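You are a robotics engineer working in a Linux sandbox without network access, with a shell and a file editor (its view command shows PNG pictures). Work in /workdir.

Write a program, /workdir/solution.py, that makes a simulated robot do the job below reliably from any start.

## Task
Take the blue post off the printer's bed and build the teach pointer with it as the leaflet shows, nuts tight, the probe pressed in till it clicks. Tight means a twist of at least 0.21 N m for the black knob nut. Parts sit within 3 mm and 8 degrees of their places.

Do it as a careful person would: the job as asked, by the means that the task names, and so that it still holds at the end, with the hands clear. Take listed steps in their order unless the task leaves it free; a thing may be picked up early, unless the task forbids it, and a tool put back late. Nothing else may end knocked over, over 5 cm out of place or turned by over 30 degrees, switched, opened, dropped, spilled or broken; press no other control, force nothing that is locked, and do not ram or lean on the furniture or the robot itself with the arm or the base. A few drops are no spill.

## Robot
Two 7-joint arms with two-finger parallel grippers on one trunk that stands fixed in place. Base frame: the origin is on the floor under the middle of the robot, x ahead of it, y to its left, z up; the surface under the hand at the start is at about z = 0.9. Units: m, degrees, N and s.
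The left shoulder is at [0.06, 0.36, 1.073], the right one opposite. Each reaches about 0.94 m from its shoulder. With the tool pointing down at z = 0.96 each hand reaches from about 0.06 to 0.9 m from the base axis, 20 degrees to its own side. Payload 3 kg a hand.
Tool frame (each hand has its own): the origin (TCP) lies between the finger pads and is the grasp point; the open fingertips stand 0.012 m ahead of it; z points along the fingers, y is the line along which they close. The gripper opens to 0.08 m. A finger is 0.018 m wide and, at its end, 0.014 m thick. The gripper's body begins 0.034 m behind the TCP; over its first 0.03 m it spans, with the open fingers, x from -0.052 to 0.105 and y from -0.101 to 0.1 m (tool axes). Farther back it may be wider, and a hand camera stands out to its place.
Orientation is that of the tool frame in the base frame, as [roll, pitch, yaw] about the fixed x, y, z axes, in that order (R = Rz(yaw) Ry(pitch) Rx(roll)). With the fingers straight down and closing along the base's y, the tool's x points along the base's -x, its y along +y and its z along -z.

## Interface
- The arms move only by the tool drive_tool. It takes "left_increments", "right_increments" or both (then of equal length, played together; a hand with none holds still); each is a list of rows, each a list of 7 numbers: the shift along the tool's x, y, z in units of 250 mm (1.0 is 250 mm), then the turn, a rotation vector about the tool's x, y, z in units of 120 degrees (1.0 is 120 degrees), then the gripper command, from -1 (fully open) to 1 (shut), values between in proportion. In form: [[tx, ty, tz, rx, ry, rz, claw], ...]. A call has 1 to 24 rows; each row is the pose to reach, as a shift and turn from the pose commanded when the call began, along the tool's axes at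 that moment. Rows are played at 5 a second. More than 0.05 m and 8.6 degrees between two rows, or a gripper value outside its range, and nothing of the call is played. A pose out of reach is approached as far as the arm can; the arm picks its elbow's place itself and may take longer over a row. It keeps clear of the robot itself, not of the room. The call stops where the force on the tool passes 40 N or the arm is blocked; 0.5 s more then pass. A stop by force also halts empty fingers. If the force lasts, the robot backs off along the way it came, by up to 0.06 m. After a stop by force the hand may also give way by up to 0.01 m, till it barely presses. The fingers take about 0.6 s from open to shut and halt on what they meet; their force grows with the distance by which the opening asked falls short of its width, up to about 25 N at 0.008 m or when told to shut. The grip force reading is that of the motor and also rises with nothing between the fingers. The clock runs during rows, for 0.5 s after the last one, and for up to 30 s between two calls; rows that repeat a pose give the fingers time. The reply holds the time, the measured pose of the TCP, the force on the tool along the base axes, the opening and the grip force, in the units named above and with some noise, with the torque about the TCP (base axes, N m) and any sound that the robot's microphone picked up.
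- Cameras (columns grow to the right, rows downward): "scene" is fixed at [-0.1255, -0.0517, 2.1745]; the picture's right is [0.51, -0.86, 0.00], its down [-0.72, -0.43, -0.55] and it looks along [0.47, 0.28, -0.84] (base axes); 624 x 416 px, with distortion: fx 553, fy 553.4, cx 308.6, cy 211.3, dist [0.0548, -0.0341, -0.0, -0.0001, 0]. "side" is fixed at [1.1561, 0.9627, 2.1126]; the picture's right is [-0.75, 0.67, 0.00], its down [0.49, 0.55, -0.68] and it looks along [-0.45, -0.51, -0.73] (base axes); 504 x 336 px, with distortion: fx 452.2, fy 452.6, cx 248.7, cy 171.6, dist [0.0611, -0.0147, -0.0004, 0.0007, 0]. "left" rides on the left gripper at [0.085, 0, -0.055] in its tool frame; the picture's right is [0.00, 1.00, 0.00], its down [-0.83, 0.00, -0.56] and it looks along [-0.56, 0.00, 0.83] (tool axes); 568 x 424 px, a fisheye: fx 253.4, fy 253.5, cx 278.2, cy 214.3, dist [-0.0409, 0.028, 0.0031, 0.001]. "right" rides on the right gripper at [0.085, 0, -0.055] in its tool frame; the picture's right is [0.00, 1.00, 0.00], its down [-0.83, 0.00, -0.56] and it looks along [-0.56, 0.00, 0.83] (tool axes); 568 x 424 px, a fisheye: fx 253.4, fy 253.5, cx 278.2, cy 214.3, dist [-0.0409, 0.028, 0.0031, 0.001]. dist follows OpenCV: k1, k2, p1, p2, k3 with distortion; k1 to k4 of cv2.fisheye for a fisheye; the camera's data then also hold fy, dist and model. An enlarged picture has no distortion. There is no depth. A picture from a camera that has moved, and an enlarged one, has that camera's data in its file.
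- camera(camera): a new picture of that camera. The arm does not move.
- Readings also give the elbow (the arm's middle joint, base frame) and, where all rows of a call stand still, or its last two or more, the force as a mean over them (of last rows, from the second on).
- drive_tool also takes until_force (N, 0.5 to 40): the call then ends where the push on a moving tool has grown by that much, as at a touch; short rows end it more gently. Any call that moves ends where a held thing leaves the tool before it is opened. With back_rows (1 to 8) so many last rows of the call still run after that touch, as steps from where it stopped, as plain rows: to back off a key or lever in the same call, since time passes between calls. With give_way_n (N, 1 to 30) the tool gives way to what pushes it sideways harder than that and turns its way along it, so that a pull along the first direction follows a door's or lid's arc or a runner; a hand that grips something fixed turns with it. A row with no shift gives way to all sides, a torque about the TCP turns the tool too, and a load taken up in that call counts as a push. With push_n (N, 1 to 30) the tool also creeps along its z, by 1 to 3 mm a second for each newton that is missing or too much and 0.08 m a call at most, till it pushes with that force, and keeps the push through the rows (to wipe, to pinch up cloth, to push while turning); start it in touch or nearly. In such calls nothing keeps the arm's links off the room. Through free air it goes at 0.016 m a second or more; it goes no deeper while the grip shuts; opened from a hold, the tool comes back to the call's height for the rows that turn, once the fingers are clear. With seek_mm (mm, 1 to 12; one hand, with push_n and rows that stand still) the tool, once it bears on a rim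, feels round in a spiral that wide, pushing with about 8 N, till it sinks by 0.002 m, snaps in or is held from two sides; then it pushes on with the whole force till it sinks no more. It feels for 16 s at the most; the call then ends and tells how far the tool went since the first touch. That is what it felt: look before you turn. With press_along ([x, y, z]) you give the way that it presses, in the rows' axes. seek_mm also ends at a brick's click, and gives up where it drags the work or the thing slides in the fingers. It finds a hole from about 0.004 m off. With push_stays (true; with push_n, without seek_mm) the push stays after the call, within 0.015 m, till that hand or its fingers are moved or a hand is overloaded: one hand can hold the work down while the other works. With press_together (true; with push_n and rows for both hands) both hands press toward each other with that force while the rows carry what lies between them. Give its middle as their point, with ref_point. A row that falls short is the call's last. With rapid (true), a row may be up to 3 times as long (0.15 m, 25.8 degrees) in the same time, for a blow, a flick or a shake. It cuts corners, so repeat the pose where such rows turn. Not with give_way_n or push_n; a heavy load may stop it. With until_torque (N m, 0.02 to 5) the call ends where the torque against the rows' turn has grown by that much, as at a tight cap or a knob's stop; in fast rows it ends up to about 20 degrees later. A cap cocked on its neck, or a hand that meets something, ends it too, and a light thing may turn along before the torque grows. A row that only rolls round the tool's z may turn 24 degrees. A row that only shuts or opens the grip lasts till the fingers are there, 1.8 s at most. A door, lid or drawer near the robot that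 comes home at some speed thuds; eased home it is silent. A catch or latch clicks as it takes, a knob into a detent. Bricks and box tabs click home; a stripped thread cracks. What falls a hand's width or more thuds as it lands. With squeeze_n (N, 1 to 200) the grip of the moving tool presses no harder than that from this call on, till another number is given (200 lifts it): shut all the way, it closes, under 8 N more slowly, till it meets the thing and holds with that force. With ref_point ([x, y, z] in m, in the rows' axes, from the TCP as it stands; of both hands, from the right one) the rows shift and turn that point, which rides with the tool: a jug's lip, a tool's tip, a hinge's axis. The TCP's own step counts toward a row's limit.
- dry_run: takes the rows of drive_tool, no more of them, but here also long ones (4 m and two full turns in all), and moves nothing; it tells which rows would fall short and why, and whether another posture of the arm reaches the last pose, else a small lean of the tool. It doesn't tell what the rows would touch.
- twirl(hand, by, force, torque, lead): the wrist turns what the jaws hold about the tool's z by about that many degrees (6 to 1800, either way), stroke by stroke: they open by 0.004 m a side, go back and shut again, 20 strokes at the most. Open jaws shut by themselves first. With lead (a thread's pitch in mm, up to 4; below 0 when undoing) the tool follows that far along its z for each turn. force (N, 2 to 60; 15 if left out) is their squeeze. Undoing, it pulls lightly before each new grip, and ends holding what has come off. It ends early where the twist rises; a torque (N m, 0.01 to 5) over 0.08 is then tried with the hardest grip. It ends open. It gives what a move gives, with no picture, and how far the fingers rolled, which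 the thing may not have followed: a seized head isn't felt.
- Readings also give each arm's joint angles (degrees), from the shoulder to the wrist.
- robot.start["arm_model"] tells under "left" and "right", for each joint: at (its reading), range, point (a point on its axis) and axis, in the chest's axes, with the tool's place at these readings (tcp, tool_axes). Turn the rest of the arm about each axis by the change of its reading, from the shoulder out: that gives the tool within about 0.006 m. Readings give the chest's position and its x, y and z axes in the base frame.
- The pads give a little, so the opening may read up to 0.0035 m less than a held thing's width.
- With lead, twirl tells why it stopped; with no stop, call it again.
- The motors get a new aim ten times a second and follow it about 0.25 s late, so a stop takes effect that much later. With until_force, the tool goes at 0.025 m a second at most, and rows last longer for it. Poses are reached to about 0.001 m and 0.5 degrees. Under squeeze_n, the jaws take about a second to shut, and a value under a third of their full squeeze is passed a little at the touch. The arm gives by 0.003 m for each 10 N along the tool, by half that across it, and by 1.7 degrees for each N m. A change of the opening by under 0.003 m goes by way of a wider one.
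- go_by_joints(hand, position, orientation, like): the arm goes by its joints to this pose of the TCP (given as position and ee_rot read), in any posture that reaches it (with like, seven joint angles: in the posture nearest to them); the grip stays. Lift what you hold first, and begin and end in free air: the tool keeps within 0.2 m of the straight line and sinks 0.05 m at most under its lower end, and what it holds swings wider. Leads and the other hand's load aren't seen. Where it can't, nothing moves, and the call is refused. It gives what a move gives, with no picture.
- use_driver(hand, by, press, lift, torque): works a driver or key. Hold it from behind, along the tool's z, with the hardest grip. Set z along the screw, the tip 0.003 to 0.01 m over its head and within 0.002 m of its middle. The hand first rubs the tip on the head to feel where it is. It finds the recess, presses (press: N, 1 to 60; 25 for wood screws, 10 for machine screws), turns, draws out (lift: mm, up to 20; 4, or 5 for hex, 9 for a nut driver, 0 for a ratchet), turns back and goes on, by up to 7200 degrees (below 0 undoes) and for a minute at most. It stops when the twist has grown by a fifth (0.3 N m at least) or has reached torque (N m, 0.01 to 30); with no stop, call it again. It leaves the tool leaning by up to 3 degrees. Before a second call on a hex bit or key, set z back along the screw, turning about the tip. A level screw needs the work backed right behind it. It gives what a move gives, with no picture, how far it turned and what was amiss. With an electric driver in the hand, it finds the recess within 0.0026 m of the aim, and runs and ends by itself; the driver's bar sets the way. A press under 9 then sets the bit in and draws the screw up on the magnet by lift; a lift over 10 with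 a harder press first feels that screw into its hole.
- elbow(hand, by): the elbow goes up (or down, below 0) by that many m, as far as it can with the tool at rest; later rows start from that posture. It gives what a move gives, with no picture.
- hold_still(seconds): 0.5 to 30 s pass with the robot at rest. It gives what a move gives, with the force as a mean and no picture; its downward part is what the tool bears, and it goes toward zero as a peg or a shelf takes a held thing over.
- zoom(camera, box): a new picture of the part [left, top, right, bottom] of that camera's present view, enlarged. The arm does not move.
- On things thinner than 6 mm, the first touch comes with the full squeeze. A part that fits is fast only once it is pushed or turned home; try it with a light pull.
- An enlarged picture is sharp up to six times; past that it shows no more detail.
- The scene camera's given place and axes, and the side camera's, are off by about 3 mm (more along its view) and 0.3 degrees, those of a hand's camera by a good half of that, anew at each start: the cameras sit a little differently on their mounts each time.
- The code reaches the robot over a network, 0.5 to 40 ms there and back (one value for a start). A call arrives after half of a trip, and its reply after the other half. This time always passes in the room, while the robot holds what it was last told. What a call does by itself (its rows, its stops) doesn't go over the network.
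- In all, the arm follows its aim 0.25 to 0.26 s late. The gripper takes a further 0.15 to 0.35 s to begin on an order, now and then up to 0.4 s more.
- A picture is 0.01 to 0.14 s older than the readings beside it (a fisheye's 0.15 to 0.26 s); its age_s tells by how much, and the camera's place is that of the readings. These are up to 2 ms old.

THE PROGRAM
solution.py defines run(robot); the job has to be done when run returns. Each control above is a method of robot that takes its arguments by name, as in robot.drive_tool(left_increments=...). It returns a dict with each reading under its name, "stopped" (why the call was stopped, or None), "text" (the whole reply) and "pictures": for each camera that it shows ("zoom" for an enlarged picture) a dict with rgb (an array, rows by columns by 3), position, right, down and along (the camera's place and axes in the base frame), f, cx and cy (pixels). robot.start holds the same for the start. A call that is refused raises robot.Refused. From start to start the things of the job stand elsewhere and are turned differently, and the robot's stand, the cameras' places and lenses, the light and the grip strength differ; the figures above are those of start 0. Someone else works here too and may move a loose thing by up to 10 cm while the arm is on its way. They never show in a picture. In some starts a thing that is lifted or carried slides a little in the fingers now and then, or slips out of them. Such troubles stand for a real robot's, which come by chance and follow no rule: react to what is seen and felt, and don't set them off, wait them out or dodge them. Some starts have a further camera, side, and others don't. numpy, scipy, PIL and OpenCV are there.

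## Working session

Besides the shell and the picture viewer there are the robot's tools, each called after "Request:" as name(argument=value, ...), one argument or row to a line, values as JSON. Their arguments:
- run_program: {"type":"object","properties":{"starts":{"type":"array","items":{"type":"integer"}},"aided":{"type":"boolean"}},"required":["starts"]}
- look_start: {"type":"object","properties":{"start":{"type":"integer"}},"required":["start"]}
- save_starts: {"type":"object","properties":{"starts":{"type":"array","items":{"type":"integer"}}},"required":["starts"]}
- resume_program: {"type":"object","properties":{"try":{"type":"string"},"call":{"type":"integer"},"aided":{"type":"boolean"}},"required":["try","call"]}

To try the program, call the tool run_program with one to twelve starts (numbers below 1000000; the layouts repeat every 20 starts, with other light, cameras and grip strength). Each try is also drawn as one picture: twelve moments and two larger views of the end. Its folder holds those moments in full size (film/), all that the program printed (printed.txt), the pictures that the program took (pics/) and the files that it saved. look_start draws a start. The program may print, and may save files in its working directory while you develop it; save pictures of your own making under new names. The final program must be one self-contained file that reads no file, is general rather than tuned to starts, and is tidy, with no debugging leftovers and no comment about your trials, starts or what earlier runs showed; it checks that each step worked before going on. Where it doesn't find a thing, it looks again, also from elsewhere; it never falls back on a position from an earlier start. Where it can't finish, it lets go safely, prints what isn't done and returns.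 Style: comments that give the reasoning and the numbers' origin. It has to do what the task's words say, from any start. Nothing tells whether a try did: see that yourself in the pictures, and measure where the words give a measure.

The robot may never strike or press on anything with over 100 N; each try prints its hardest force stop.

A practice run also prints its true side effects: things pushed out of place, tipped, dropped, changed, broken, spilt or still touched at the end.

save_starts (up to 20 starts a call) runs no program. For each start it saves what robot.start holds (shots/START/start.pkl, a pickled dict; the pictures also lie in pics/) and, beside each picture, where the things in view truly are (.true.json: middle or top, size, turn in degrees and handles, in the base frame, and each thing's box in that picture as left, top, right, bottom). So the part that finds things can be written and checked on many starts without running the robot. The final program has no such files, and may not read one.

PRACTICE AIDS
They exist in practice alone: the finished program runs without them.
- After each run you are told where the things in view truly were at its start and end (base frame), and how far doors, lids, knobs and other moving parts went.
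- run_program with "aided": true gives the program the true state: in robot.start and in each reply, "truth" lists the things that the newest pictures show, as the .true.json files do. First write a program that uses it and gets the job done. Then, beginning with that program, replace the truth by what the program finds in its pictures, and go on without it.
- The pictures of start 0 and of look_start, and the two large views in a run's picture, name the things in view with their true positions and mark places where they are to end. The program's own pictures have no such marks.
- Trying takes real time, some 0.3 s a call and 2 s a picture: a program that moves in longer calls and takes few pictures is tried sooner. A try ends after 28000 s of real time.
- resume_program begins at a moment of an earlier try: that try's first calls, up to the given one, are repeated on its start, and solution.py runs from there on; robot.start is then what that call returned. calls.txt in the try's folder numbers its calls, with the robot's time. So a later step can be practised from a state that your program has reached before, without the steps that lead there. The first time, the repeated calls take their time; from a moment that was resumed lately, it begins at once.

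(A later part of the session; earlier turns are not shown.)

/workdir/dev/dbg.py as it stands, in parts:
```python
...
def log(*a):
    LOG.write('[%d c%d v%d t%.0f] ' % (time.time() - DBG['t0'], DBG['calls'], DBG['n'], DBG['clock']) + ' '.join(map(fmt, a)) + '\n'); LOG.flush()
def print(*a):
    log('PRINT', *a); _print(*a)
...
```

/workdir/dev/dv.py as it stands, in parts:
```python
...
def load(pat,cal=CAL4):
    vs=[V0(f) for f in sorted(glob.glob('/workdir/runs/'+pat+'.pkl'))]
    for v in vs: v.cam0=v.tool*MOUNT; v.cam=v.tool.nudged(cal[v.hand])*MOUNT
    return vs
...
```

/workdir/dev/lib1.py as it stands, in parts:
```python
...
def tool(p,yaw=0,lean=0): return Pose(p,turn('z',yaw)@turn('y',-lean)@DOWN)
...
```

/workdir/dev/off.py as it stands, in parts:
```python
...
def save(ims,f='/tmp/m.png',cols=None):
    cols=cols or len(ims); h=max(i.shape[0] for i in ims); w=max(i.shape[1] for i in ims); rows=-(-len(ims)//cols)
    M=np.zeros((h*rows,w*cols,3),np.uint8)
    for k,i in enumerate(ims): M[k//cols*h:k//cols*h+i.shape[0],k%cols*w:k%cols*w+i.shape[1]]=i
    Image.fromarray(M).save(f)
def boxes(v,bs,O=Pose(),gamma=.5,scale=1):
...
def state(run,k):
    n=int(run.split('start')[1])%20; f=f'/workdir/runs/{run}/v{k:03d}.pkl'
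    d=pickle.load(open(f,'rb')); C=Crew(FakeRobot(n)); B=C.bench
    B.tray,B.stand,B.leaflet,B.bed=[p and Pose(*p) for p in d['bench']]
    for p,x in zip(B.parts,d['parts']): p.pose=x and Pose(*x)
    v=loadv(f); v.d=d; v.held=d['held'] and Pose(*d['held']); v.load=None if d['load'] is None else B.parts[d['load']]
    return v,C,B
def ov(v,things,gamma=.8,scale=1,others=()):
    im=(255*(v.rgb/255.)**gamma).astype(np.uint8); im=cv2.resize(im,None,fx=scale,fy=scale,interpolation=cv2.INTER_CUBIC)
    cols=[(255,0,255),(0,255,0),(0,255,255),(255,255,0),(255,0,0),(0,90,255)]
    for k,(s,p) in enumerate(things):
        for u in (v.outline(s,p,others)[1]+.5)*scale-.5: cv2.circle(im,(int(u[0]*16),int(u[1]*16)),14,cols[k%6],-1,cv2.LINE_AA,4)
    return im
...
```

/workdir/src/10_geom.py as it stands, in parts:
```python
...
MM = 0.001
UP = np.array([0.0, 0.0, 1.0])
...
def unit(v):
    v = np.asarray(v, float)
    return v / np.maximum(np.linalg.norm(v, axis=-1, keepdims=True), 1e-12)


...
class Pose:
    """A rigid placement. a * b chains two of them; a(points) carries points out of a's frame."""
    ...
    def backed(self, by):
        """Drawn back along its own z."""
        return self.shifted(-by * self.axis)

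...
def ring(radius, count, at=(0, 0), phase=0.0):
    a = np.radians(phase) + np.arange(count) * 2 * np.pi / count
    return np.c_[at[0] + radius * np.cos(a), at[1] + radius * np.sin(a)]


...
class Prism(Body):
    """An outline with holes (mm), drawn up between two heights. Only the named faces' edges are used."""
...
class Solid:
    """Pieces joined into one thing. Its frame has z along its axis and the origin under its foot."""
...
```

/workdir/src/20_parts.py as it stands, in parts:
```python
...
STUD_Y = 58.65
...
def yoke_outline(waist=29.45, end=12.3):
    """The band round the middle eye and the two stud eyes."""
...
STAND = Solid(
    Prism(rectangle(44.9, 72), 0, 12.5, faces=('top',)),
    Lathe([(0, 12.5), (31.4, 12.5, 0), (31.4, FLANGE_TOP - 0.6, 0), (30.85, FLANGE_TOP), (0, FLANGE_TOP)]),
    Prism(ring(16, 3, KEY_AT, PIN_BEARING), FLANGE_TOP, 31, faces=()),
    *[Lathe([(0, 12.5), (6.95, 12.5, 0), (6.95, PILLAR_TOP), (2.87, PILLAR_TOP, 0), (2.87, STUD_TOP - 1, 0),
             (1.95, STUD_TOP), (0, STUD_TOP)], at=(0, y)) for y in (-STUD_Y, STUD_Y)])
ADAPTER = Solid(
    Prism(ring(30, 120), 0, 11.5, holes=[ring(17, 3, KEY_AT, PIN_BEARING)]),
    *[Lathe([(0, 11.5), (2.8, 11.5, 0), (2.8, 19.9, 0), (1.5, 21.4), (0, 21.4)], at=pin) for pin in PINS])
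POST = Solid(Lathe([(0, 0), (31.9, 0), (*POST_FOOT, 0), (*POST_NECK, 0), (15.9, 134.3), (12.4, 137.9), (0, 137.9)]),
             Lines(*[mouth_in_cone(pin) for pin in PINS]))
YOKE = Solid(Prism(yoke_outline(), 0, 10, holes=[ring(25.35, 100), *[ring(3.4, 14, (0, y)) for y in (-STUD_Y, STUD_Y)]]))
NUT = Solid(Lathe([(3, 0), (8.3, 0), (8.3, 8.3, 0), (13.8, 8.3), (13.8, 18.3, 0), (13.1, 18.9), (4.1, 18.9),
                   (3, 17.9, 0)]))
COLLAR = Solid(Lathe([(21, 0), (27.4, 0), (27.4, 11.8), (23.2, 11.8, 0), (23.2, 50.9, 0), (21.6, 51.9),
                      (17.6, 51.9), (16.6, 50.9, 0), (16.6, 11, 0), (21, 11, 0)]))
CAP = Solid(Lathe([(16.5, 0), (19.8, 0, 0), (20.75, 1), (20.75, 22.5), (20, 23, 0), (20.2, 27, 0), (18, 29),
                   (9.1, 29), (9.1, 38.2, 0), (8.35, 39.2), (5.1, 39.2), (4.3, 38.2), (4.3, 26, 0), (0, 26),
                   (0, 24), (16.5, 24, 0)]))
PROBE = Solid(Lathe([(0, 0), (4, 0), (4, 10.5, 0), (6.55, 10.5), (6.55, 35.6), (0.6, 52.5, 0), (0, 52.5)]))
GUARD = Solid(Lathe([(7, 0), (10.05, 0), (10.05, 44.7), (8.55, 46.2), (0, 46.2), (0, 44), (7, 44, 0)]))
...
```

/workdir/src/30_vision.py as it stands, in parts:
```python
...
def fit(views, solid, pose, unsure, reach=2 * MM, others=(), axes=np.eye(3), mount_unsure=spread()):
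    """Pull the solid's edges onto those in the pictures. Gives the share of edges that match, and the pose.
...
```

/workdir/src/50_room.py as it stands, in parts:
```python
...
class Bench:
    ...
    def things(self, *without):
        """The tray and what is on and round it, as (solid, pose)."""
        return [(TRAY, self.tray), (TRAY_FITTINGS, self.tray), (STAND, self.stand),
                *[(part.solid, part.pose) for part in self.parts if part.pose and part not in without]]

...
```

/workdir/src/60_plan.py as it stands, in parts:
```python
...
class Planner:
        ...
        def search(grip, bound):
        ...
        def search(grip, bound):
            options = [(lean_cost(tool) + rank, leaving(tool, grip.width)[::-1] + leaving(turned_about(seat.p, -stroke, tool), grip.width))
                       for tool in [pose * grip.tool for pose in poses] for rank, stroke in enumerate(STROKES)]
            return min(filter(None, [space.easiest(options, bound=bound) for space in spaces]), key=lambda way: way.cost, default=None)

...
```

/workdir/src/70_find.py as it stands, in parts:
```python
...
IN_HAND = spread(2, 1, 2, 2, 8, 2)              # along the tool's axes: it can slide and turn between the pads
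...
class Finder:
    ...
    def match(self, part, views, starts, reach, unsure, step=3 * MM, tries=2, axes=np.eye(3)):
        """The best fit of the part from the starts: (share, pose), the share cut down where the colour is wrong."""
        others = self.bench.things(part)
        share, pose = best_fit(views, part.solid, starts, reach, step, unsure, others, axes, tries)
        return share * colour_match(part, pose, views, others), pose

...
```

Request:
run_program(
  starts=[1,10,13,5],
  aided=true,
)

```text
start 1: the program ran to its end; ended at 1953 s after 980 calls; force stops 0; side effects: none; picture: runs/030_start1/film.png
truly, at the start (base frame, m): blue printed part middle [0.717, 0.008, 1.058], turned 12.0 degrees; pin adapter middle [0.3, 0.17, 0.915], turned -70.0 degrees; clamp yoke middle [0.385, 0.14, 0.919], turned -90.0 degrees; grip collar middle [0.404, -0.144, 0.93], turned -43.0 degrees; nose cap middle [0.295, 0.09, 0.923], turned -90.0 degrees; tip guard middle [0.277, -0.161, 0.927], turned -60.0 degrees; black knob nut middle [0.254, -0.252, 0.913], turned -140.0 degrees; black knob nut middle [0.418, -0.345, 0.909], turned -6.0 degrees; steel probe middle [0.38, -0.225, 0.93], turned -90.0 degrees; stop key middle [0.6, -0.294, 1.061], slid to -0.0 (shut 0.0, open 0.003); head cable chain middle [0.707, 0.058, 1.22], slid to 0.0 (shut 0.0, open 0.055); print key middle [0.6, -0.257, 1.061], slid to -0.0 (shut 0.0, open 0.003); feed key middle [0.6, -0.294, 1.03], slid to -0.0 (shut 0.0, open 0.003); heat key middle [0.6, -0.257, 1.03], slid to -0.0 (shut 0.0, open 0.003); home key middle [0.6, -0.294, 0.999], slid to -0.0 (shut 0.0, open 0.003); filament printer middle [0.752, -0.049, 1.181], turned -90.0 degrees
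truly, at the end (base frame, m): blue printed part middle [0.347, -0.018, 1.011], turned 149.0 degrees; pin adapter middle [0.348, -0.018, 0.941], turned -91.0 degrees; clamp yoke middle [0.348, -0.018, 0.977], turned -92.0 degrees; grip collar middle [0.347, -0.017, 1.008], turned -45.0 degrees; nose cap middle [0.295, 0.09, 0.923], turned -90.0 degrees; tip guard middle [0.277, -0.161, 0.927], turned -60.0 degrees; black knob nut middle [0.35, 0.04, 0.992], turned -63.0 degrees; black knob nut middle [0.346, -0.076, 0.992], turned -52.0 degrees; steel probe middle [0.38, -0.225, 0.93], turned -90.0 degrees; pointer leaflet middle [0.328, 0.513, 1.033], turned -89.0 degrees; bed adhesive spray middle [0.53, 0.69, 1.012], turned -70.0 degrees
truly, parts that move: stop key slides from 0 (shut) to 3 (open) mm: -0 at the start, -0 to -0 on the way, -0 at the end; head cable chain slides from 0 (shut) to 55 (open) mm: 0 at the start, 0 to 0 on the way, 0 at the end; print key slides from 0 (shut) to 3 (open) mm: -0 at the start, -0 to -0 on the way, -0 at the end; feed key slides from 0 (shut) to 3 (open) mm: -0 at the start, -0 to -0 on the way, -0 at the end; heat key slides from 0 (shut) to 3 (open) mm: -0 at the start, -0 to -0 on the way, -0 at the end; home key slides from 0 (shut) to 3 (open) mm: -0 at the start, -0 to -0 on the way, -0 at the end; printer gantry slides from 0 (shut) to 168 (open) mm: 0 at the start, 0 to 0.1 on the way, 0.1 at the end; print bed slides from 0 (shut) to 170 (open) mm: 170 at the start, 170 to 170 on the way, 170 at the end
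Trouble: the yoke is not to be made out in the fingers
Trouble: there is no room for the hand at the yoke
Trouble: there is no place for the yoke as it is held
Trouble: there is no place for the yoke as it is held
Trouble: the knob nut is not to be made out in the fingers
Trouble: the fingers did not close on the collar
Trouble: the collar cannot be gripped where it is
Trouble: the collar was not found
Trouble: the collar cannot be gripped where it is
Trouble: the collar cannot be gripped where it is
Trouble: the collar cannot be gripped where it is
Trouble: the collar cannot be gripped where it is
Trouble: the collar cannot be gripped where it is
Trouble: giving up
Not built in: collar, cap, probe, guard

start 10: the program ran to its end; ended at 1346 s after 828 calls; force stops 0; side effects: none; picture: runs/030_start10/film.png
truly, at the start (base frame, m): blue printed part middle [0.72, 0.048, 1.058], turned 43.0 degrees; pin adapter middle [0.35, 0.22, 0.915], turned -70.0 degrees; clamp yoke middle [0.435, 0.19, 0.919], turned -90.0 degrees; grip collar middle [0.403, -0.29, 0.926], turned 16.0 degrees; nose cap middle [0.345, 0.14, 0.923], turned -90.0 degrees; tip guard middle [0.264, -0.128, 0.923], turned 178.0 degrees; black knob nut middle [0.508, -0.129, 0.909], turned -170.0 degrees; black knob nut middle [0.392, -0.142, 0.913], turned 45.0 degrees; steel probe middle [0.43, -0.175, 0.93], turned -90.0 degrees; head cable chain middle [0.775, 0.083, 1.22], slid to 0.0 (shut 0.0, open 0.055); print key middle [0.672, -0.233, 1.061], slid to -0.0 (shut 0.0, open 0.003); stop key middle [0.672, -0.27, 1.061], slid to -0.0 (shut 0.0, open 0.003); heat key middle [0.672, -0.233, 1.03], slid to -0.0 (shut 0.0, open 0.003); feed key middle [0.672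, -0.27, 1.03], slid to -0.0 (shut 0.0, open 0.003); bed key middle [0.672, -0.233, 0.999], slid to -0.0 (shut 0.0, open 0.003); home key middle [0.672, -0.27, 0.999], slid to -0.0 (shut 0.0, open 0.003)
truly, at the end (base frame, m): blue printed part middle [0.4, 0.029, 1.011], turned -90.0 degrees; pin adapter middle [0.4, 0.029, 0.941], turned -90.0 degrees; clamp yoke middle [0.484, -0.086, 0.916], turned -160.0 degrees; grip collar middle [0.403, -0.29, 0.926], turned 16.0 degrees; nose cap middle [0.345, 0.14, 0.923], turned -90.0 degrees; tip guard middle [0.264, -0.128, 0.923], turned 178.0 degrees; black knob nut middle [0.508, -0.129, 0.909], turned -170.0 degrees; black knob nut middle [0.392, -0.142, 0.913], turned 45.0 degrees; steel probe middle [0.43, -0.175, 0.93], turned -90.0 degrees; pointer leaflet middle [0.386, 0.55, 1.033], turned -89.0 degrees; bed adhesive spray trigger middle [0.57, 0.769, 1.08], turned to -0.0 degrees (shut 0.0, open 20.0)
truly, parts that move: head cable chain slides from 0 (shut) to 55 (open) mm: 0 at the start, 0 to 0 on the way, 0 at the end; print key slides from 0 (shut) to 3 (open) mm: -0 at the start, -0 to -0 on the way, -0 at the end; stop key slides from 0 (shut) to 3 (open) mm: -0 at the start, -0 to -0 on the way, -0 at the end; heat key slides from 0 (shut) to 3 (open) mm: -0 at the start, -0 to -0 on the way, -0 at the end; feed key slides from 0 (shut) to 3 (open) mm: -0 at the start, -0 to -0 on the way, -0 at the end; bed key slides from 0 (shut) to 3 (open) mm: -0 at the start, -0 to -0 on the way, -0 at the end; home key slides from 0 (shut) to 3 (open) mm: -0 at the start, -0 to -0 on the way, -0 at the end; printer gantry slides from 0 (shut) to 168 (open) mm: 0 at the start, 0 to 0.1 on the way, 0.1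 at the end
Trouble: the pin adapter does not go on
Trouble: the yoke slipped out of the fingers
Trouble: the yoke slipped out of the fingers
Trouble: the yoke slipped out of the fingers
Trouble: the yoke does not get to its place
Trouble: the yoke slipped out of the fingers
Trouble: the left arm did not get to [0.31 0.26 1.13]: stopped (left hand): the held thing left the tool; the commanded pose is now the measured one
Trouble: the yoke slipped out of the fingers
Trouble: the yoke cannot be gripped where it is
Trouble: giving up
Not built in: yoke, knob nut, knob nut, collar, cap, probe, guard

start 13: the program ran to its end; ended at 713 s after 386 calls; force stops 0; side effects: none; picture: runs/030_start13/film.png
truly, at the start (base frame, m): blue printed part middle [0.808, -0.053, 1.058], turned 39.0 degrees; pin adapter middle [0.431, 0.206, 0.915], turned 92.0 degrees; clamp yoke middle [0.535, 0.14, 0.919], turned -90.0 degrees; grip collar middle [0.475, -0.316, 0.926], turned 3.0 degrees; nose cap middle [0.62, 0.008, 0.919], turned -138.0 degrees; tip guard middle [0.576, -0.184, 0.927], turned -97.0 degrees; black knob nut middle [0.567, -0.138, 0.913], turned 68.0 degrees; black knob nut middle [0.406, -0.186, 0.913], turned 178.0 degrees; steel probe middle [0.53, -0.225, 0.93], turned -90.0 degrees; head cable chain middle [0.854, 0.056, 1.22], slid to 0.0 (shut 0.0, open 0.055); printer gantry middle [0.901, -0.023, 1.219], slid to 0.0 (shut 0.0, open 0.168); hex key middle [0.65, 0.09, 0.902], turned -78.0 degrees; print key middle [0.744, -0.258, 1.061], slid to -0.0 (shut 0.0, open 0.003); printed test cube middle [0.685, 0.26, 0.91], turned 21.0 degrees; stop key middle [0.743, -0.294, 1.061], slid to -0.0 (shut 0.0, open 0.003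); heat key middle [0.744, -0.258, 1.03], slid to -0.0 (shut 0.0, open 0.003)
truly, at the end (base frame, m): blue printed part middle [0.415, 0.084, 0.928], turned 180.0 degrees; pin adapter middle [0.5, -0.02, 0.941], turned -90.0 degrees; clamp yoke middle [0.471, 0.156, 0.926], turned 2.0 degrees; grip collar middle [0.475, -0.316, 0.926], turned 3.0 degrees; nose cap middle [0.62, 0.008, 0.919], turned -138.0 degrees; tip guard middle [0.576, -0.184, 0.927], turned -97.0 degrees; black knob nut middle [0.567, -0.138, 0.913], turned 68.0 degrees; black knob nut middle [0.406, -0.186, 0.913], turned 178.0 degrees; steel probe middle [0.53, -0.225, 0.93], turned -90.0 degrees; pointer leaflet middle [0.467, 0.525, 1.033], turned -91.0 degrees
truly, parts that move: head cable chain slides from 0 (shut) to 55 (open) mm: 0 at the start, 0 to 0 on the way, 0 at the end; printer gantry slides from 0 (shut) to 168 (open) mm: 0 at the start, 0 to 0.1 on the way, 0.1 at the end; print key slides from 0 (shut) to 3 (open) mm: -0 at the start, -0 to -0 on the way, -0 at the end; stop key slides from 0 (shut) to 3 (open) mm: -0 at the start, -0 to -0 on the way, -0 at the end; heat key slides from 0 (shut) to 3 (open) mm: -0 at the start, -0 to -0 on the way, -0 at the end; print bed slides from 0 (shut) to 170 (open) mm: 170 at the start, 170 to 170 on the way, 170 at the end; bed key slides from 0 (shut) to 3 (open) mm: -0 at the start, -0 to -0 on the way, -0 at the end; laptop lid turns from 0 (shut) to 135 (open) degrees: 128.1 at the start, 128.1 to 128.1 on the way, 128.1 at the end
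Trouble: the yoke is not to be made out in the fingers
Trouble: the yoke slipped out of the fingers
Trouble: the fingers met something on the way in
Trouble: the fingers met something on the way in
Trouble: the fingers met something on the way in
Trouble: the fingers met something on the way in
Trouble: the fingers met something on the way in
Trouble: the fingers met something on the way in
Trouble: the fingers met something on the way in
Trouble: giving up
Not built in: yoke, knob nut, knob nut, collar, cap, probe, guard

start 5: the program ran to its end; ended at 2374 s after 1159 calls; force stops 1, the hardest at 46 N; side effects: none; picture: runs/030_start5/film.png
truly, at the start (base frame, m): blue printed part middle [0.822, -0.008, 1.058], turned -37.0 degrees; pin adapter middle [0.424, 0.183, 0.915], turned 61.0 degrees; clamp yoke middle [0.535, 0.14, 0.919], turned -90.0 degrees; grip collar middle [0.53, -0.155, 0.93], turned -90.0 degrees; nose cap middle [0.425, 0.103, 0.923], turned -70.0 degrees; tip guard middle [0.405, -0.029, 0.927], turned 73.0 degrees; black knob nut middle [0.554, -0.335, 0.909], turned 143.0 degrees; black knob nut middle [0.612, -0.166, 0.909], turned -90.0 degrees; steel probe middle [0.53, -0.225, 0.93], turned -90.0 degrees; stop key middle [0.735, -0.294, 1.061], slid to -0.0 (shut 0.0, open 0.003); print key middle [0.736, -0.257, 1.061], slid to -0.0 (shut 0.0, open 0.003); head cable chain middle [0.846, 0.057, 1.22], slid to 0.0 (shut 0.0, open 0.055); feed key middle [0.735, -0.294, 1.03], slid to -0.0 (shut 0.0, open 0.003); heat key middle [0.736, -0.257, 1.03], slid to -0.0 (shut 0.0, open 0.003); home key middle [0.735, -0.294, 0.999], slid to -0.0 (shut 0.0, open 0.003); bed key middle [0.736, -0.257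, 0.999], slid to -0.0 (shut 0.0, open 0.003)
truly, at the end (base frame, m): blue printed part middle [0.611, 0.018, 1.014], turned 147.0 degrees; pin adapter middle [0.603, 0.018, 0.945], turned 147.0 degrees; clamp yoke middle [0.606, 0.018, 0.981], turned -34.0 degrees; grip collar middle [0.611, 0.018, 1.012], turned -160.0 degrees; nose cap middle [0.426, 0.104, 0.923], turned -70.0 degrees; tip guard middle [0.406, -0.028, 0.927], turned 73.0 degrees; black knob nut middle [0.657, -0.013, 0.99], turned -37.0 degrees; black knob nut middle [0.56, 0.05, 1.001], turned 155.0 degrees; steel probe middle [0.531, -0.224, 0.93], turned -90.0 degrees; pointer leaflet middle [0.478, 0.499, 1.033], turned -92.0 degrees
truly, parts that move: stop key slides from 0 (shut) to 3 (open) mm: -0 at the start, -0 to -0 on the way, -0 at the end; print key slides from 0 (shut) to 3 (open) mm: -0 at the start, -0 to -0 on the way, -0 at the end; head cable chain slides from 0 (shut) to 55 (open) mm: 0 at the start, 0 to 0 on the way, 0 at the end; feed key slides from 0 (shut) to 3 (open) mm: -0 at the start, -0 to -0 on the way, -0 at the end; heat key slides from 0 (shut) to 3 (open) mm: -0 at the start, -0 to -0 on the way, -0 at the end; home key slides from 0 (shut) to 3 (open) mm: -0 at the start, -0 to -0 on the way, -0 at the end; bed key slides from 0 (shut) to 3 (open) mm: -0 at the start, -0 to -0 on the way, -0 at the end; printer gantry slides from 0 (shut) to 168 (open) mm: 0 at the start, 0 to 0.1 on the way, 0.1 at the end
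Trouble: the pin adapter is not where it was
Trouble: the pin adapter does not get to its place
Trouble: the knob nut is not where it was
Trouble: the knob nut is not where it was
Trouble: the knob nut is not where it was
Trouble: the knob nut is not where it was
Trouble: the collar was not found
Trouble: the collar cannot be gripped where it is
Trouble: the right arm did not get to [ 0.67 -0.08  1.05]: None
Trouble: the right arm did not get to [ 0.62 -0.17  1.03]: stopped (right hand): the force on the tool passed its limit at 46 N (the readings are from after the stop); the commanded pose is now the measured one
Trouble: the collar cannot be gripped where it is
Trouble: the collar cannot be gripped where it is
Trouble: the collar was not found
Trouble: the collar was not found
Trouble: giving up
Not built in: collar, cap, probe, guard
```

```bash
cd /workdir; cat > dev/lg.sh <<'EOF'
#!/bin/sh
# condensed log: lg.sh run from to
sed -E 's/^\[[0-9]+ (c[0-9]+) (v[0-9]+) t[0-9]+\]/\1\2/; s/ q\[.*\]//; s/  +/ /g; s/\[ /[/g; s/(\.[0-9]{2})[0-9]/\1/g; s/the commanded pose is now the measured one//; s/np\.float64//g' /workdir/runs/$1/log.txt | grep -v " stroke [0-9] None" | sed -n "${2:-1},${3:-999}p" | cut -c1-170
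EOF
chmod +x dev/lg.sh; dev/lg.sh 030_start1 1 105
```

```text
c6v1 bench [0.6 0.76 0.85 0.7 ] (-13.1 0.4 -4.0 y0.1 t0.0) (347.9 -21.3 904.0 y-0.1 t0.0) (-19.2 326.2 -4.0 y0.3 t0.0) (348.3 9.0 -4.0 y-0.5 t0.0)
c13v4 calibrated left 0.57 (349.9 -20.3 904.0 y0.2 t0.0) (89.6 0.3 -58.4 y90.0 t34.4)
c24v7 calibrated right 0.61 (350.0 -19.9 904.0 y0.1 t0.0) (85.6 0.7 -55.5 y89.9 t34.3)
c41v15 tray 0.41 (-14.9 -1.5 -4.0 y0.1 t0.0)
c41v15 stock yoke 0.57 (35.1 160.4 10.3 y-0.5 t1.3)
c41v15 stock pin adapter 0.57 (-49.6 189.1 -0.6 y17.6 t4.8)
c41v15 stock cap 0.62 (-55.4 110.4 0.0 y0.0 t0.0)
c41v15 stock guard 0.62 (-72.9 -141.1 0.0 y-0.0 t0.0)
c41v15 stock collar 0.53 (54.0 -123.2 0.0 y0.0 t0.0)
c41v15 stock probe 0.45 (30.7 -204.6 0.0 y0.1 t0.0)
c41v15 stock knob nut 0.70 (68.6 -324.7 -4.0 y-0.0 t0.0)
c41v15 stock knob nut 0.37 (-95.9 -232.1 0.0 y-0.0 t0.0)
c50v17 measured pin adapter 0.60 (-50.2 189.9 -0.4 y19.5 t0.8)
c58v19 measured knob nut 0.67 (-96.0 -231.9 -0.3 y-0.0 t0.3)
c65v21 measured collar 0.58 (54.2 -123.8 -0.6 y0.0 t0.3)
c71v23 measured probe 0.75 (30.5 -204.4 -0.6 y0.1 t1.1)
c74v24 bed 0.76 (349.6 6.5 -4.0 y-0.2 t0.0) 0.68 (366.4 27.4 84.8 y-0.2 t0.0)
c77v25 bed 0.71 (349.7 6.4 -4.0 y0.1 t0.0) 0.70 (366.5 27.4 84.7 y0.1 t0.0)
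c77v25 pick blue post False r c6.2 (362 26 161) yaw13 lean57
c85v26 hover blue post 0.61 (370.3 29.1 84.9 y101.4 t0.7) [3.59 1.7 0.13]
c92v27 in hand blue post 0.69 (369.0 28.7 97.9 y101.3 t0.4) [-0.79 3. -1.27 -1.04 0.14 -0.03]
c92v27 put blue post False r c3.1 (-14 -159 78) yaw135 lean56
c101v28 in hand blue post 0.58 (-15.7 -157.1 23.8 y-135.1 t0.3) [-0.23 -2.6 -0.43 -0.06 0.21 0.12]
c103v28 set down True [-0.48 -0.28 -1.03]
c105v28 pick pin adapter True r c1.0 (-50 190 16) yaw139 lean0
c112v29 hover pin adapter 0.72 (-50.1 189.7 0.0 y20.1 t0.0) [0.22 -0.17 0. ]
c119v30 in hand pin adapter 0.74 (-50.2 189.6 13.9 y20.0 t0.5) [0.17 0.32 0.08 0.46 -0.02 -0.12]
c119v30 put pin adapter True r c0.7 (0 0 42) yaw120 lean-0
c124v31 in hand pin adapter 0.78 (-0.4 1.6 40.7 y0.2 t0.6) [-0.13 0.12 0.08 -0.37 -0.22 0.15]
c124v31 seat 0.68 (349.8 -19.9 904.0 y0.4 t0.0)
c126v31 slide pin adapter [0.07 0.43 0.05] [0. 0.6 0.1]
c134v33 measured pin adapter 0.59 (0.0 0.7 25.2 y0.3 t0.6)
c134v33 pick blue post True l c0.3 (-15 -159 118) yaw-15 lean0
c142v34 hover blue post 0.78 (-14.2 -159.7 0.0 y-129.0 t0.0) [0.63 -0.79 0. ]
c149v35 in hand blue post 0.76 (-14.3 -159.7 13.9 y-129.0 t0.1) [-0.04 0. 0.29 -0.09 -0.01 0.01]
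c149v35 put blue post True l c0.1 (0 -0 155) yaw0 lean-0
c154v36 in hand blue post 0.80 (0.1 0.6 55.3 y-119.7 t0.1) [-0.06 0.07 -0.21 -0.09 -0.04 0. ]
c154v36 seat 0.81 (0.4 0.6 25.2 y0.3 t0.6)
c156v36 slide blue post [0.1 -0.29 -0.23] [1.2 0.2 -0.2]
c166v38 measured blue post 0.73 (0.3 0.1 37.5 y-118.4 t0.0)
c166v38 pick yoke True r c3.3 (36 227 16) yaw-91 lean9
c176v39 hover yoke 0.98 (35.4 158.3 9.2 y0.1 t0.2) [0.05 -2.13 -1.09]
c183v40 in hand yoke 0.96 (36.0 157.2 24.4 y0.4 t0.2) [0.12 -0.27 0.34 0.03 0.01 0.23]
c183v40 put yoke True r c1.6 (1 -67 74) yaw90 lean8
c189v41 in hand yoke 0.94 (0.9 0.9 184.1 y-179.6 t0.3) [-0.05 -0.94 -0.56 0.19 0.01 -0.01]
c189v41 seat 0.67 (349.9 -19.7 904.0 y0.2 t0.0)
c193v42 in hand yoke 0.88 (0.1 0.1 94.9 y-179.6 t0.2) [0.08 0.76 0.06 0.26 -0.05 0.01]
c193v42 seat 0.77 (349.7 -20.0 904.0 y0.2 t0.0)
c195v42 slide yoke [0.61 0.09 16.01] [0.2 -0.8 0.3]
c199v43 in hand yoke 0.95 (-1.5 0.6 184.7 y-179.6 t0.1) [-0.04 0.28 0.17 -0.05 0.07 -0.02]
c199v43 seat 0.66 (350.1 -20.1 904.0 y0.0 t0.0)
c203v44 in hand yoke 0.88 (0.1 2.5 86.9 y-179.9 t6.5) [0.22 -2.32 -6.81 6.41 -0.07 0.25]
c203v44 seat 0.74 (349.8 -19.6 904.0 y0.1 t0.0)
c206v45 in hand yoke 0.83 (-0.6 -0.9 89.5 y-179.9 t5.9) [0.07 1.21 -5.05 5.66 -0.77 -0.11]
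c206v45 seat 0.79 (349.6 -19.9 904.0 y0.2 t0.0)
c209v46 in hand yoke 0.32 (0.5 1.8 92.0 y-179.6 t1.4) [-0.06 -2.23 -2.53 1.07 -0.22 0.27]
c209v46 PRINT Trouble: the yoke is not to be made out in the fingers
c209v46 put yoke False r c5.0 (20 -280 15) yaw90 lean16
c215v47 in hand yoke 0.70 (17.9 -231.4 30.6 y179.8 t11.3) [0.1 20.05 -1.82 6.37 -0.65 -0.03]
c215v47 PRINT Trouble: there is no room for the hand at the yoke
c215v47 PRINT Trouble: there is no place for the yoke as it is held
c215v47 PRINT Trouble: there is no place for the yoke as it is held
c225v49 measured yoke 0.73 (19.5 -209.7 3.2 y-179.0 t3.8)
c225v49 pick yoke True l c3.3 (21 -276 14) yaw91 lean8
c236v50 hover yoke 0.96 (19.3 -208.5 2.8 y-179.3 t3.4) [-0.2 1.22 -0.33]
c243v51 in hand yoke 0.97 (19.2 -211.0 66.0 y-179.3 t3.2) [-0.28 -0.09 0.63 0.09 -0.07 -0.05]
c243v51 put yoke True l c1.2 (-0 65 74) yaw-90 lean12
c248v52 in hand yoke 0.91 (0.9 -0.9 183.5 y-0.0 t0.4) [-0.04 -0.78 -0.51 0.23 -0. -0.04]
c248v52 seat 0.59 (350.2 -19.6 904.0 y0.1 t0.0)
c252v53 in hand yoke 0.91 (-0.5 0.9 93.6 y-0.1 t0.6) [-0.03 0.77 0.01 0.29 0. -0.04]
c252v53 seat 0.69 (350.0 -20.0 904.0 y-0.1 t0.0)
c254v53 slide yoke [-0.01 -0.5 16.05] [0.3 0.5 1.1]
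c258v54 in hand yoke 0.96 (-0.1 0.4 185.6 y0.0 t0.3) [0.07 0.46 0.04 0.14 0.01 0.09]
c258v54 seat 0.59 (349.9 -19.5 904.0 y0.0 t0.0)
c262v55 in hand yoke 0.94 (-0.1 -1.0 94.1 y-0.0 t0.6) [-0.01 0.13 -0.16 0.25 0.01 -0.05]
c262v55 seat 0.68 (349.9 -20.2 904.0 y-0.1 t0.0)
c264v55 slide yoke [0.2 -0.5 -0.14] [0.2 0.3 0.7]
c273v57 measured yoke 0.63 (-0.2 0.1 67.3 y0.5 t0.5)
c273v57 pick knob nut True r c3.2 (72 -326 19) yaw150 lean20
c281v58 hover knob nut 0.76 (67.9 -324.7 -4.0 y-0.0 t0.0) [-0.77 -0.34 0. ]
c288v59 in hand knob nut 0.61 (68.5 -324.9 10.3 y0.0 t0.0) [0.05 0.29 -0.07 0.09 -0.08 0. ]
c288v59 put knob nut True r c2.6 (2 -61 102) yaw135 lean20
c293v60 in hand knob nut 0.57 (0.2 -56.9 91.0 y-15.2 t1.7) [-0.54 0.33 -3.09 -1. -1.62 0.01]
c293v60 seat 0.74 (349.9 -19.4 904.0 y0.3 t0.0)
c295v60 nut on True [-0.76 0.3 5.79] [-0.7 0.1 0.6]
c296v60 nut turned [-6.86 1.1 5.59] [2.2 -1.1 -4.4] None
c305v62 measured knob nut 0.82 (0.3 -58.5 83.3 y-115.4 t0.2)
c305v62 stroke l c1.8 (4 -61 98) yaw-30 lean-33
c312v63 nut 0.83 (0.1 -58.6 84.8 y0.0 t0.0) [-0.19 0.05 6.8 ]
c317v63 stroke 0 False [-0.01, -0.05, -0.03] [1.3 -1. 0.7] 0.02 22.70
c321v63 stroke 1 False [0.0, 0.02, 0.04] [1.5 1.4 -0.1] 0.02 23.10
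c325v63 stroke 2 False [0.05, 0.05, 0.03] [3.1 -0.5 0.2] 0.02 23.30
c329v63 stroke 3 False [-0.02, -0.01, -0.03] [2.3 -1.4 1.3] 0.02 23.10
c333v63 stroke 4 False [-0.05, -0.04, 0.0] [0.9 -0.7 1.7] 0.02 23.10
c337v63 stroke 5 False [-0.06, -0.05, -0.04] [3.9 0.3 2. ] 0.02 23.00
c341v63 stroke 6 False [-0.05, -0.1, 0.03] [2.8 -1. 2.5] 0.02 23.50
c347v64 nut 0.87 (0.3 -58.6 82.9 y0.0 t0.0) [-0.04 0.03 4.87]
c352v64 stroke 0 False [0.01, 0.01, -0.02] [3.9 -1.2 -0.1] 0.02 23.10
c356v64 stroke 1 False [-0.02, -0.04, -0.04] [-0.1 -0.2 0.3] 0.02 22.60
c360v64 stroke 2 False [-0.02, 0.02, -0.03] [1.2 -1.3 0.4] 0.02 22.70
c364v64 stroke 3 False [-0.01, 0.02, 0.03] [0.6 0.9 3.4] 0.02 22.40
c368v64 stroke 4 False [-0.04, -0.02, -0.04] [1.5 -1. -0.1] 0.02 22.90
c372v64 stroke 5 False [-0.03, 0.01, -0.01] [3.1 -4.1 1. ] 0.02 23.00
c376v64 stroke 6 False [0.13, 0.12, 0.01] [3.3 -2.5 -0.9] 0.02 22.80
c382v65 nut 0.85 (0.3 -58.6 80.9 y0.0 t0.0) [-0. 0.08 2.93]
```

```bash
cd /workdir; export OMP_NUM_THREADS=1; cat > dev/cmp.py <<'EOF'
exec(open('/workdir/dev/off.py').read())
import re
NAMES={'pin adapter':'pin adapter','blue post':'blue printed part','yoke':'clamp yoke','knob nut':'black knob nut','collar':'grip collar','cap':'nose cap','probe':'steel probe','guard':'tip guard'}
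SOL={'pin adapter':ADAPTER,'blue post':POST,'yoke':YOKE,'knob nut':NUT,'collar':COLLAR,'cap':CAP,'probe':PROBE,'guard':GUARD}
def rows(run):
    for l in open(f'/workdir/runs/{run}/log.txt'):
        m=re.match(r'\[\d+ c\d+ v(\d+) t\d+\] (in hand|hover|measured) ([a-z ]+) ([\d.]+) \((\S+) (\S+) (\S+) y(\S+) t(\S+)\)',l)
        if not m: continue
        k=int(m[1]); d=pickle.load(open(f'/workdir/runs/{run}/v{k:03d}.pkl','rb')); p=np.array([float(x) for x in m.groups()[4:7]])*MM+d['bench'][1][0]
        ts=[t for t in d['truth'] if t['name']==NAMES[m[3]]]
        if not ts: continue
        c=p+SOL[m[3]].middle*[0,0,1]; t=min(ts,key=lambda t:np.linalg.norm(c-t['centre'])); e=(c-t['centre'])*1000
        T=Pose(*d['tool']); fwd=unit(((p-T(d['mount'][0]))*[1,1,0])); side=np.cross(UP,fwd)
        yield k,m[2],m[3],d['side'][0],float(m[4]),e@fwd,e@side,e[2],float(m[9]),t['tilt']
if __name__=='__main__':
    for r in rows(sys.argv[1]):
        if len(sys.argv)<3 or re.search(sys.argv[2],r[1]+' '+r[2]): print('v%d %s %s %s %.2f far%.1f side%.1f up%.1f tilt%.1f/%s'%r)
EOF
python3 dev/cmp.py 030_start1 'yoke|in hand'; for r in 1 10 13 5; do tail -1 runs/030_start$r/log.txt; done
```

```text
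v27 in hand blue post r 0.69 far0.9 side-0.4 up-1.1 tilt0.4/0
v28 in hand blue post r 0.59 far1.9 side-0.9 up-1.2 tilt0.3/0
v30 in hand pin adapter r 0.75 far-0.1 side0.4 up-0.4 tilt0.5/0
v31 in hand pin adapter r 0.78 far0.8 side0.0 up-0.6 tilt0.6/1
v35 in hand blue post l 0.77 far-0.6 side0.3 up-0.1 tilt0.1/0
v36 in hand blue post l 0.81 far-0.1 side0.7 up0.3 tilt0.1/0
v39 hover yoke r 0.98 far1.6 side0.2 up-0.8 tilt0.2/0
v40 in hand yoke r 0.96 far1.7 side0.8 up-0.6 tilt0.2/0
v41 in hand yoke r 0.94 far3.0 side0.3 up-0.9 tilt0.3/1
v42 in hand yoke r 0.89 far2.4 side0.0 up-1.1 tilt0.2/0
v43 in hand yoke r 0.95 far1.6 side0.8 up-0.3 tilt0.1/0
v44 in hand yoke r 0.89 far1.4 side-0.2 up-0.1 tilt6.5/7
v45 in hand yoke r 0.84 far-0.5 side0.8 up0.5 tilt5.9/6
v46 in hand yoke r 0.33 far1.9 side-0.1 up-1.0 tilt1.4/2
v47 in hand yoke r 0.70 far-20.3 side0.3 up1.6 tilt11.3/7
v49 measured yoke r 0.74 far0.3 side0.2 up-0.8 tilt3.8/3
v50 hover yoke l 0.97 far1.6 side0.1 up-1.2 tilt3.4/3
v51 in hand yoke l 0.97 far2.1 side0.2 up-1.0 tilt3.2/3
v52 in hand yoke l 0.91 far2.8 side0.5 up-0.5 tilt0.4/0
v53 in hand yoke l 0.91 far1.7 side-0.3 up-0.4 tilt0.6/1
v54 in hand yoke l 0.97 far1.6 side-0.1 up-0.4 tilt0.3/0
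v55 in hand yoke l 0.94 far1.5 side-0.2 up0.1 tilt0.6/0
v57 measured yoke l 0.63 far0.0 side0.3 up-0.7 tilt0.5/0
v59 in hand knob nut r 0.62 far0.4 side0.4 up-0.3 tilt0.0/0
v60 in hand knob nut r 0.58 far0.5 side0.7 up-0.5 tilt1.7/2
v68 in hand knob nut l 0.71 far0.5 side-0.2 up-0.9 tilt0.4/0
v69 in hand knob nut l 0.70 far0.2 side0.2 up-1.0 tilt0.1/0
v71 in hand knob nut l 0.33 far-1.0 side0.2 up-0.1 tilt0.4/0
v72 in hand knob nut l 0.65 far0.5 side0.2 up-0.4 tilt0.4/0
v74 in hand knob nut l 0.66 far-0.7 side-0.4 up-0.1 tilt0.2/0
v75 in hand knob nut l 0.58 far-0.8 side0.3 up0.5 tilt0.2/0
v83 in hand collar l 0.78 far0.3 side0.8 up0.1 tilt0.1/0
v84 in hand collar l 0.75 far0.1 side0.5 up-0.2 tilt0.6/1
v85 in hand collar l 0.75 far0.8 side-0.0 up-0.3 tilt0.1/0
[3131 c980 v186 t1953] END
[1942 c828 v164 t1346] END
[936 c386 v88 t713] END
[3592 c1159 v240 t2374] END
```

```bash
cd /workdir; export OMP_NUM_THREADS=1; for r in 10 13 5; do echo $r; python3 dev/cmp.py 030_start$r 'yoke' | head -9; done; cat > /tmp/r4.py <<'EOF'
exec(open('dev/off.py').read())
v,C,B=state('030_start1',42); P=v.tool*v.held
q,P=fit([v],YOKE,P,IN_HAND,2*MM,axes=v.tool.R)
a=ov(v,[(YOKE,P),(STAND,B.stand)],scale=2,others=[(YOKE,P),(POST,B.parts[1].pose)]); b=ov(v,[],scale=2)
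save([a[250:950,250:900],b[250:950,250:900]])
EOF
python3 /tmp/r4.py
```

```text
10
v45 hover yoke r 0.95 far0.3 side-0.0 up-0.8 tilt0.3/0
v46 in hand yoke r 0.94 far0.5 side-0.0 up-0.3 tilt0.5/0
v47 in hand yoke r 0.93 far0.2 side0.0 up0.0 tilt5.5/5
v48 hover yoke r 0.95 far1.3 side-0.3 up-1.1 tilt4.3/4
v49 in hand yoke r 0.93 far0.1 side-0.4 up0.1 tilt4.3/4
v50 in hand yoke r 0.93 far0.4 side0.1 up-0.6 tilt5.4/5
v51 hover yoke r 0.96 far0.4 side-0.1 up-1.1 tilt4.3/4
v52 in hand yoke r 0.93 far0.4 side0.3 up-0.7 tilt4.3/4
v53 in hand yoke r 0.94 far0.7 side0.3 up-0.4 tilt5.4/5
13
v49 hover yoke l 0.89 far1.2 side-0.4 up-0.6 tilt0.3/0
v50 in hand yoke l 0.94 far1.6 side-0.5 up0.4 tilt0.3/0
v51 in hand yoke l 0.92 far3.1 side-0.1 up-0.9 tilt0.5/1
v52 in hand yoke l 0.77 far2.3 side0.2 up-0.3 tilt0.3/1
v53 in hand yoke l 0.93 far2.4 side0.1 up-0.0 tilt0.3/0
v54 in hand yoke l 0.80 far2.2 side-0.2 up-0.6 tilt0.1/0
v55 in hand yoke l 0.94 far1.9 side-0.6 up-0.0 tilt0.3/0
v56 in hand yoke l 0.76 far2.0 side-0.2 up0.0 tilt0.1/0
v57 in hand yoke l 0.93 far2.2 side-0.7 up-0.8 tilt0.3/0
5
v17 measured yoke r 0.78 far0.2 side0.0 up-0.3 tilt0.2/0
v75 hover yoke r 0.96 far-0.2 side-0.1 up-0.9 tilt0.2/0
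v76 in hand yoke r 0.93 far0.6 side0.1 up-0.8 tilt0.2/0
v77 in hand yoke r 0.93 far1.1 side0.7 up-0.5 tilt5.6/5
v78 hover yoke r 0.99 far1.1 side-0.0 up-1.2 tilt3.7/4
v79 in hand yoke r 0.96 far2.0 side-0.0 up-0.2 tilt3.7/4
v80 in hand yoke r 0.93 far1.3 side-0.0 up0.1 tilt0.4/1
v81 in hand yoke r 0.92 far1.3 side0.1 up-0.4 tilt0.1/0
v83 measured yoke r 0.70 far0.4 side0.2 up-0.1 tilt1.0/0
```

View /tmp/m.png

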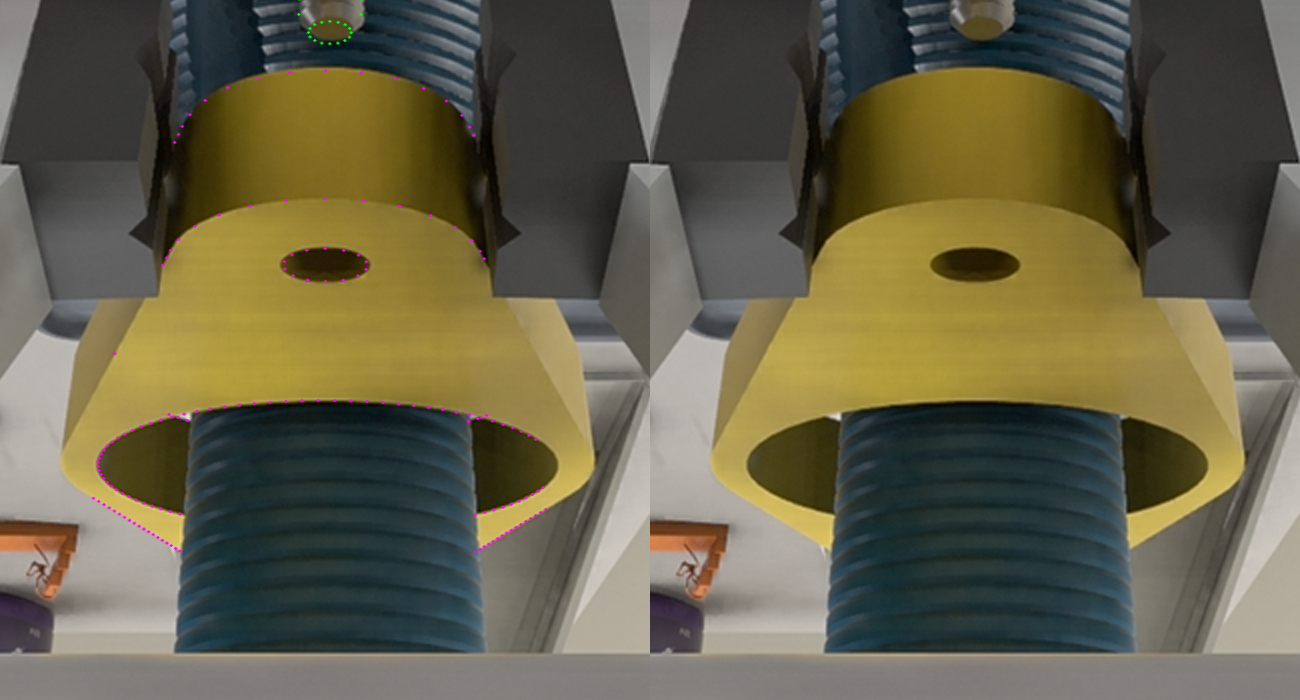

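```bash
cd /workdir; export OMP_NUM_THREADS=1; cat > /tmp/r5.py <<'EOF'
__name__='x'
exec(open('dev/cmp.py').read())
from collections import defaultdict
D=defaultdict(list)
for run in ('030_start1','030_start10','030_start13','030_start5'):
    for k,kind,name,side,q,far,sd,up,tilt,tt in rows(run):
        if kind=='measured': 
            if q>.55 and tt<3 and abs(far)<4: D[(name,'2view')].append((up,0,0))
            continue
        if q<.55 or abs(far)>5 or tt>8 or (kind=='hover' and tilt==0): continue
        d=pickle.load(open(f'runs/{run}/v{k:03d}.pkl','rb')); T=Pose(*d['tool']); eye=T(d['mount'][0])
        t=min([t for t in d['truth'] if t['name']==NAMES[name]],key=lambda t:np.linalg.norm(T.p-t['centre'])); s=t['centre']-eye
        dist=np.linalg.norm(s); h=np.hypot(*s[:2])
        los=(far*h+up*s[2])/dist; perp=(-far*s[2]+up*h)/dist
        D[(name,run[4:]+side)].append((los,perp,dist*1000))
for k in sorted(D): a=np.array(D[k]); print(k,len(a),a.mean(0).round(1),a[:,0].std().round(1))
EOF
python3 /tmp/r5.py; grep -h calibrated runs/030*/log.txt | cut -d']' -f2
```

```text
('blue post', '2view') 4 [-0.2  0.   0. ] 0.3
('blue post', 'start10l') 5 [  0.3  -0.1 125.1] 0.2
('blue post', 'start13l') 3 [  0.1  -0.3 123.9] 0.3
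('blue post', 'start13r') 2 [ -0.1   0.2 134.8] 0.1
('blue post', 'start1l') 2 [ -0.2  -0.2 139.6] 0.0
('blue post', 'start1r') 3 [  1.8  -1.2 112. ] 1.2
('blue post', 'start5l') 5 [  1.   -0.3 124.4] 0.8
('blue post', 'start5r') 2 [  0.    0.2 134.9] 0.0
('cap', '2view') 1 [0.3 0.  0. ] 0.0
('collar', '2view') 3 [-0.4  0.   0. ] 0.2
('collar', 'start1l') 3 [  0.4   0.1 121.3] 0.3
('collar', 'start5l') 2 [ -0.1  -0.1 113.8] 0.3
('collar', 'start5r') 3 [  0.6   0.1 114.3] 0.2
('knob nut', '2view') 10 [-0.3  0.   0. ] 0.4
('knob nut', 'start1l') 5 [  0.2  -0.3 115.4] 0.8
('knob nut', 'start1r') 2 [  0.6  -0.2 109.4] 0.1
('knob nut', 'start5l') 2 [ -0.3  -0.1 108.1] 0.1
('knob nut', 'start5r') 2 [  1.2   0.1 111.1] 1.3
('pin adapter', '2view') 9 [2.9 0.  0. ] 5.5
('pin adapter', 'start10r') 9 [  0.5  -0.3 108.4] 0.4
('pin adapter', 'start13r') 2 [  0.6  -0.4 120.1] 0.1
('pin adapter', 'start1r') 2 [  0.6  -0.2 104.6] 0.4
('pin adapter', 'start5l') 15 [ -6.8   8.5 115.1] 0.8
('pin adapter', 'start5r') 2 [  0.3  -0.1 105.1] 0.2
('probe', '2view') 4 [-0.3  0.   0. ] 0.1
('yoke', '2view') 3 [-0.4  0.   0. ] 0.2
('yoke', 'start10l') 23 [  0.7  -0.1 127.2] 0.4
('yoke', 'start10r') 42 [  0.7  -0.3 116.9] 0.4
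('yoke', 'start13l') 10 [  2.1   0.2 169.5] 0.5
('yoke', 'start1l') 6 [  2.    0.  171.9] 0.5
('yoke', 'start1r') 7 [  1.7   0.  168.8] 1.1
('yoke', 'start5r') 7 [  1.3  -0.  147.7] 0.4
 calibrated left 0.575 (349.9 -20.3 904.0 y0.2 t0.0) (89.6 0.3 -58.4 y90.0 t34.4)
 calibrated right 0.612 (350.0 -19.9 904.0 y0.1 t0.0) (85.6 0.7 -55.5 y89.9 t34.3)
 calibrated left 0.720 (400.2 29.6 904.0 y-0.4 t0.0) (88.6 2.4 -54.9 y90.4 t34.5)
 calibrated right 0.717 (400.0 30.1 904.0 y-0.4 t0.0) (86.0 1.2 -54.7 y90.0 t34.4)
 calibrated left 0.718 (500.1 -20.2 904.0 y-0.1 t0.0) (87.3 1.7 -55.4 y90.3 t34.6)
 calibrated right 0.712 (499.6 -19.7 904.0 y0.1 t0.0) (86.6 -1.0 -54.7 y89.9 t34.5)
 calibrated left 0.729 (500.1 -20.4 904.0 y-0.2 t0.0) (86.5 -0.1 -55.2 y90.2 t34.4)
 calibrated right 0.683 (500.0 -20.0 904.0 y-0.0 t0.0) (85.1 0.1 -55.4 y89.9 t34.3)
```

```bash
cd /workdir; export OMP_NUM_THREADS=1; cat > /tmp/r4.py <<'EOF'
exec(open('dev/off.py').read())
ims=[]
for k in (42,50):
    v,C,B=state('030_start1',k); w=v.opening/2/MM
    bs=[[(-9.5, w, -9), (9.5, w + 14.5, 12)], [(-10.5, w + 7, -22), (10.5, w + 22, -9)],[(-12, w + 12, -34), (12, w + 28, -22)]]
    ims.append(boxes(v,bs,v.tool,gamma=.7,scale=1))
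save(ims)
EOF
python3 /tmp/r4.py
cat > /tmp/r6.py <<'EOF'
__name__='x'
exec(open('dev/cmp.py').read())
V=[]
for run in ('030_start1','030_start10','030_start13','030_start5'):
    n=0
    for k,kind,name,side,q,far,sd,up,tilt,tt in rows(run):
        if name=='yoke' and kind=='in hand' and q>.7 and abs(far)<4 and tt<8 and n<9:
            v,C,B=state(run,k); v.arm.mount=v.arm.mount.backed(.3*MM); t=[t for t in v.d['truth'] if 'yoke' in t['name']][0]
            V.append((v,B,np.array(t['centre']))); n+=1
def fb(opening):
    w = opening / 2 / MM
    finger = [[(-9.5, w, -9), (9.5, w + 14.5, 12)], [(-10.5, w + 7, -22), (10.5, w + 22, -9)],[(-12, w + 12, -34), (12, w + 28, -22)]]
    return np.array(finger + [[(low[0], -high[1], low[2]), (high[0], -low[1], high[2])] for low, high in finger]) * MM
finger_boxes=fb
for waist,end,hole,th in ((29.45,12.3,25.35,10),(29.45,12.3,25.1,10),(29.2,12.3,25.35,10),(29.2,12.3,25.1,10),(29.2,12.0,25.1,10),(29.2,12.6,25.1,10),(29.2,12.3,25.1,9.8)):
    Y=Solid(Prism(yoke_outline(waist,end), 0, th, holes=[ring(hole, 100), *[ring(3.4, 14, (0, y)) for y in (-STUD_Y, STUD_Y)]])); R=[]
    for v,B,c in V:
        q,P=fit([v],Y,v.tool*v.held,IN_HAND,2*MM,B.things(),axes=v.tool.R); s=c-v.eye
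        R.append((np.linalg.norm(s),q,(P(Y.middle)-c)@unit(s)*1000))
    R=np.array(R); m=R[:,0]>.15
    print(waist,end,hole,th,'end grip',R[m,1:].mean(0),R[m,2].std().round(2),'across',R[~m,1:].mean(0),R[~m,2].std().round(2))
EOF
python3 /tmp/r6.py
```

```text
29.45 12.3 25.35 10 end grip [0.85 1.23] 1.03 across [0.93 0.15] 0.41
29.45 12.3 25.1 10 end grip [0.83 1.18] 1.07 across [0.78 0.21] 0.41
29.2 12.3 25.35 10 end grip [0.84 0.59] 0.88 across [ 0.93 -0.05] 0.4
29.2 12.3 25.1 10 end grip [0.85 0.31] 0.81 across [ 0.82 -0.17] 0.4
29.2 12.0 25.1 10 end grip [0.86 0.05] 0.71 across [ 0.87 -0.68] 0.41
29.2 12.6 25.1 10 end grip [0.82 0.53] 0.89 across [0.69 0.21] 0.41
29.2 12.3 25.1 9.8 end grip [0.85 0.21] 0.81 across [ 0.85 -0.18] 0.4
```

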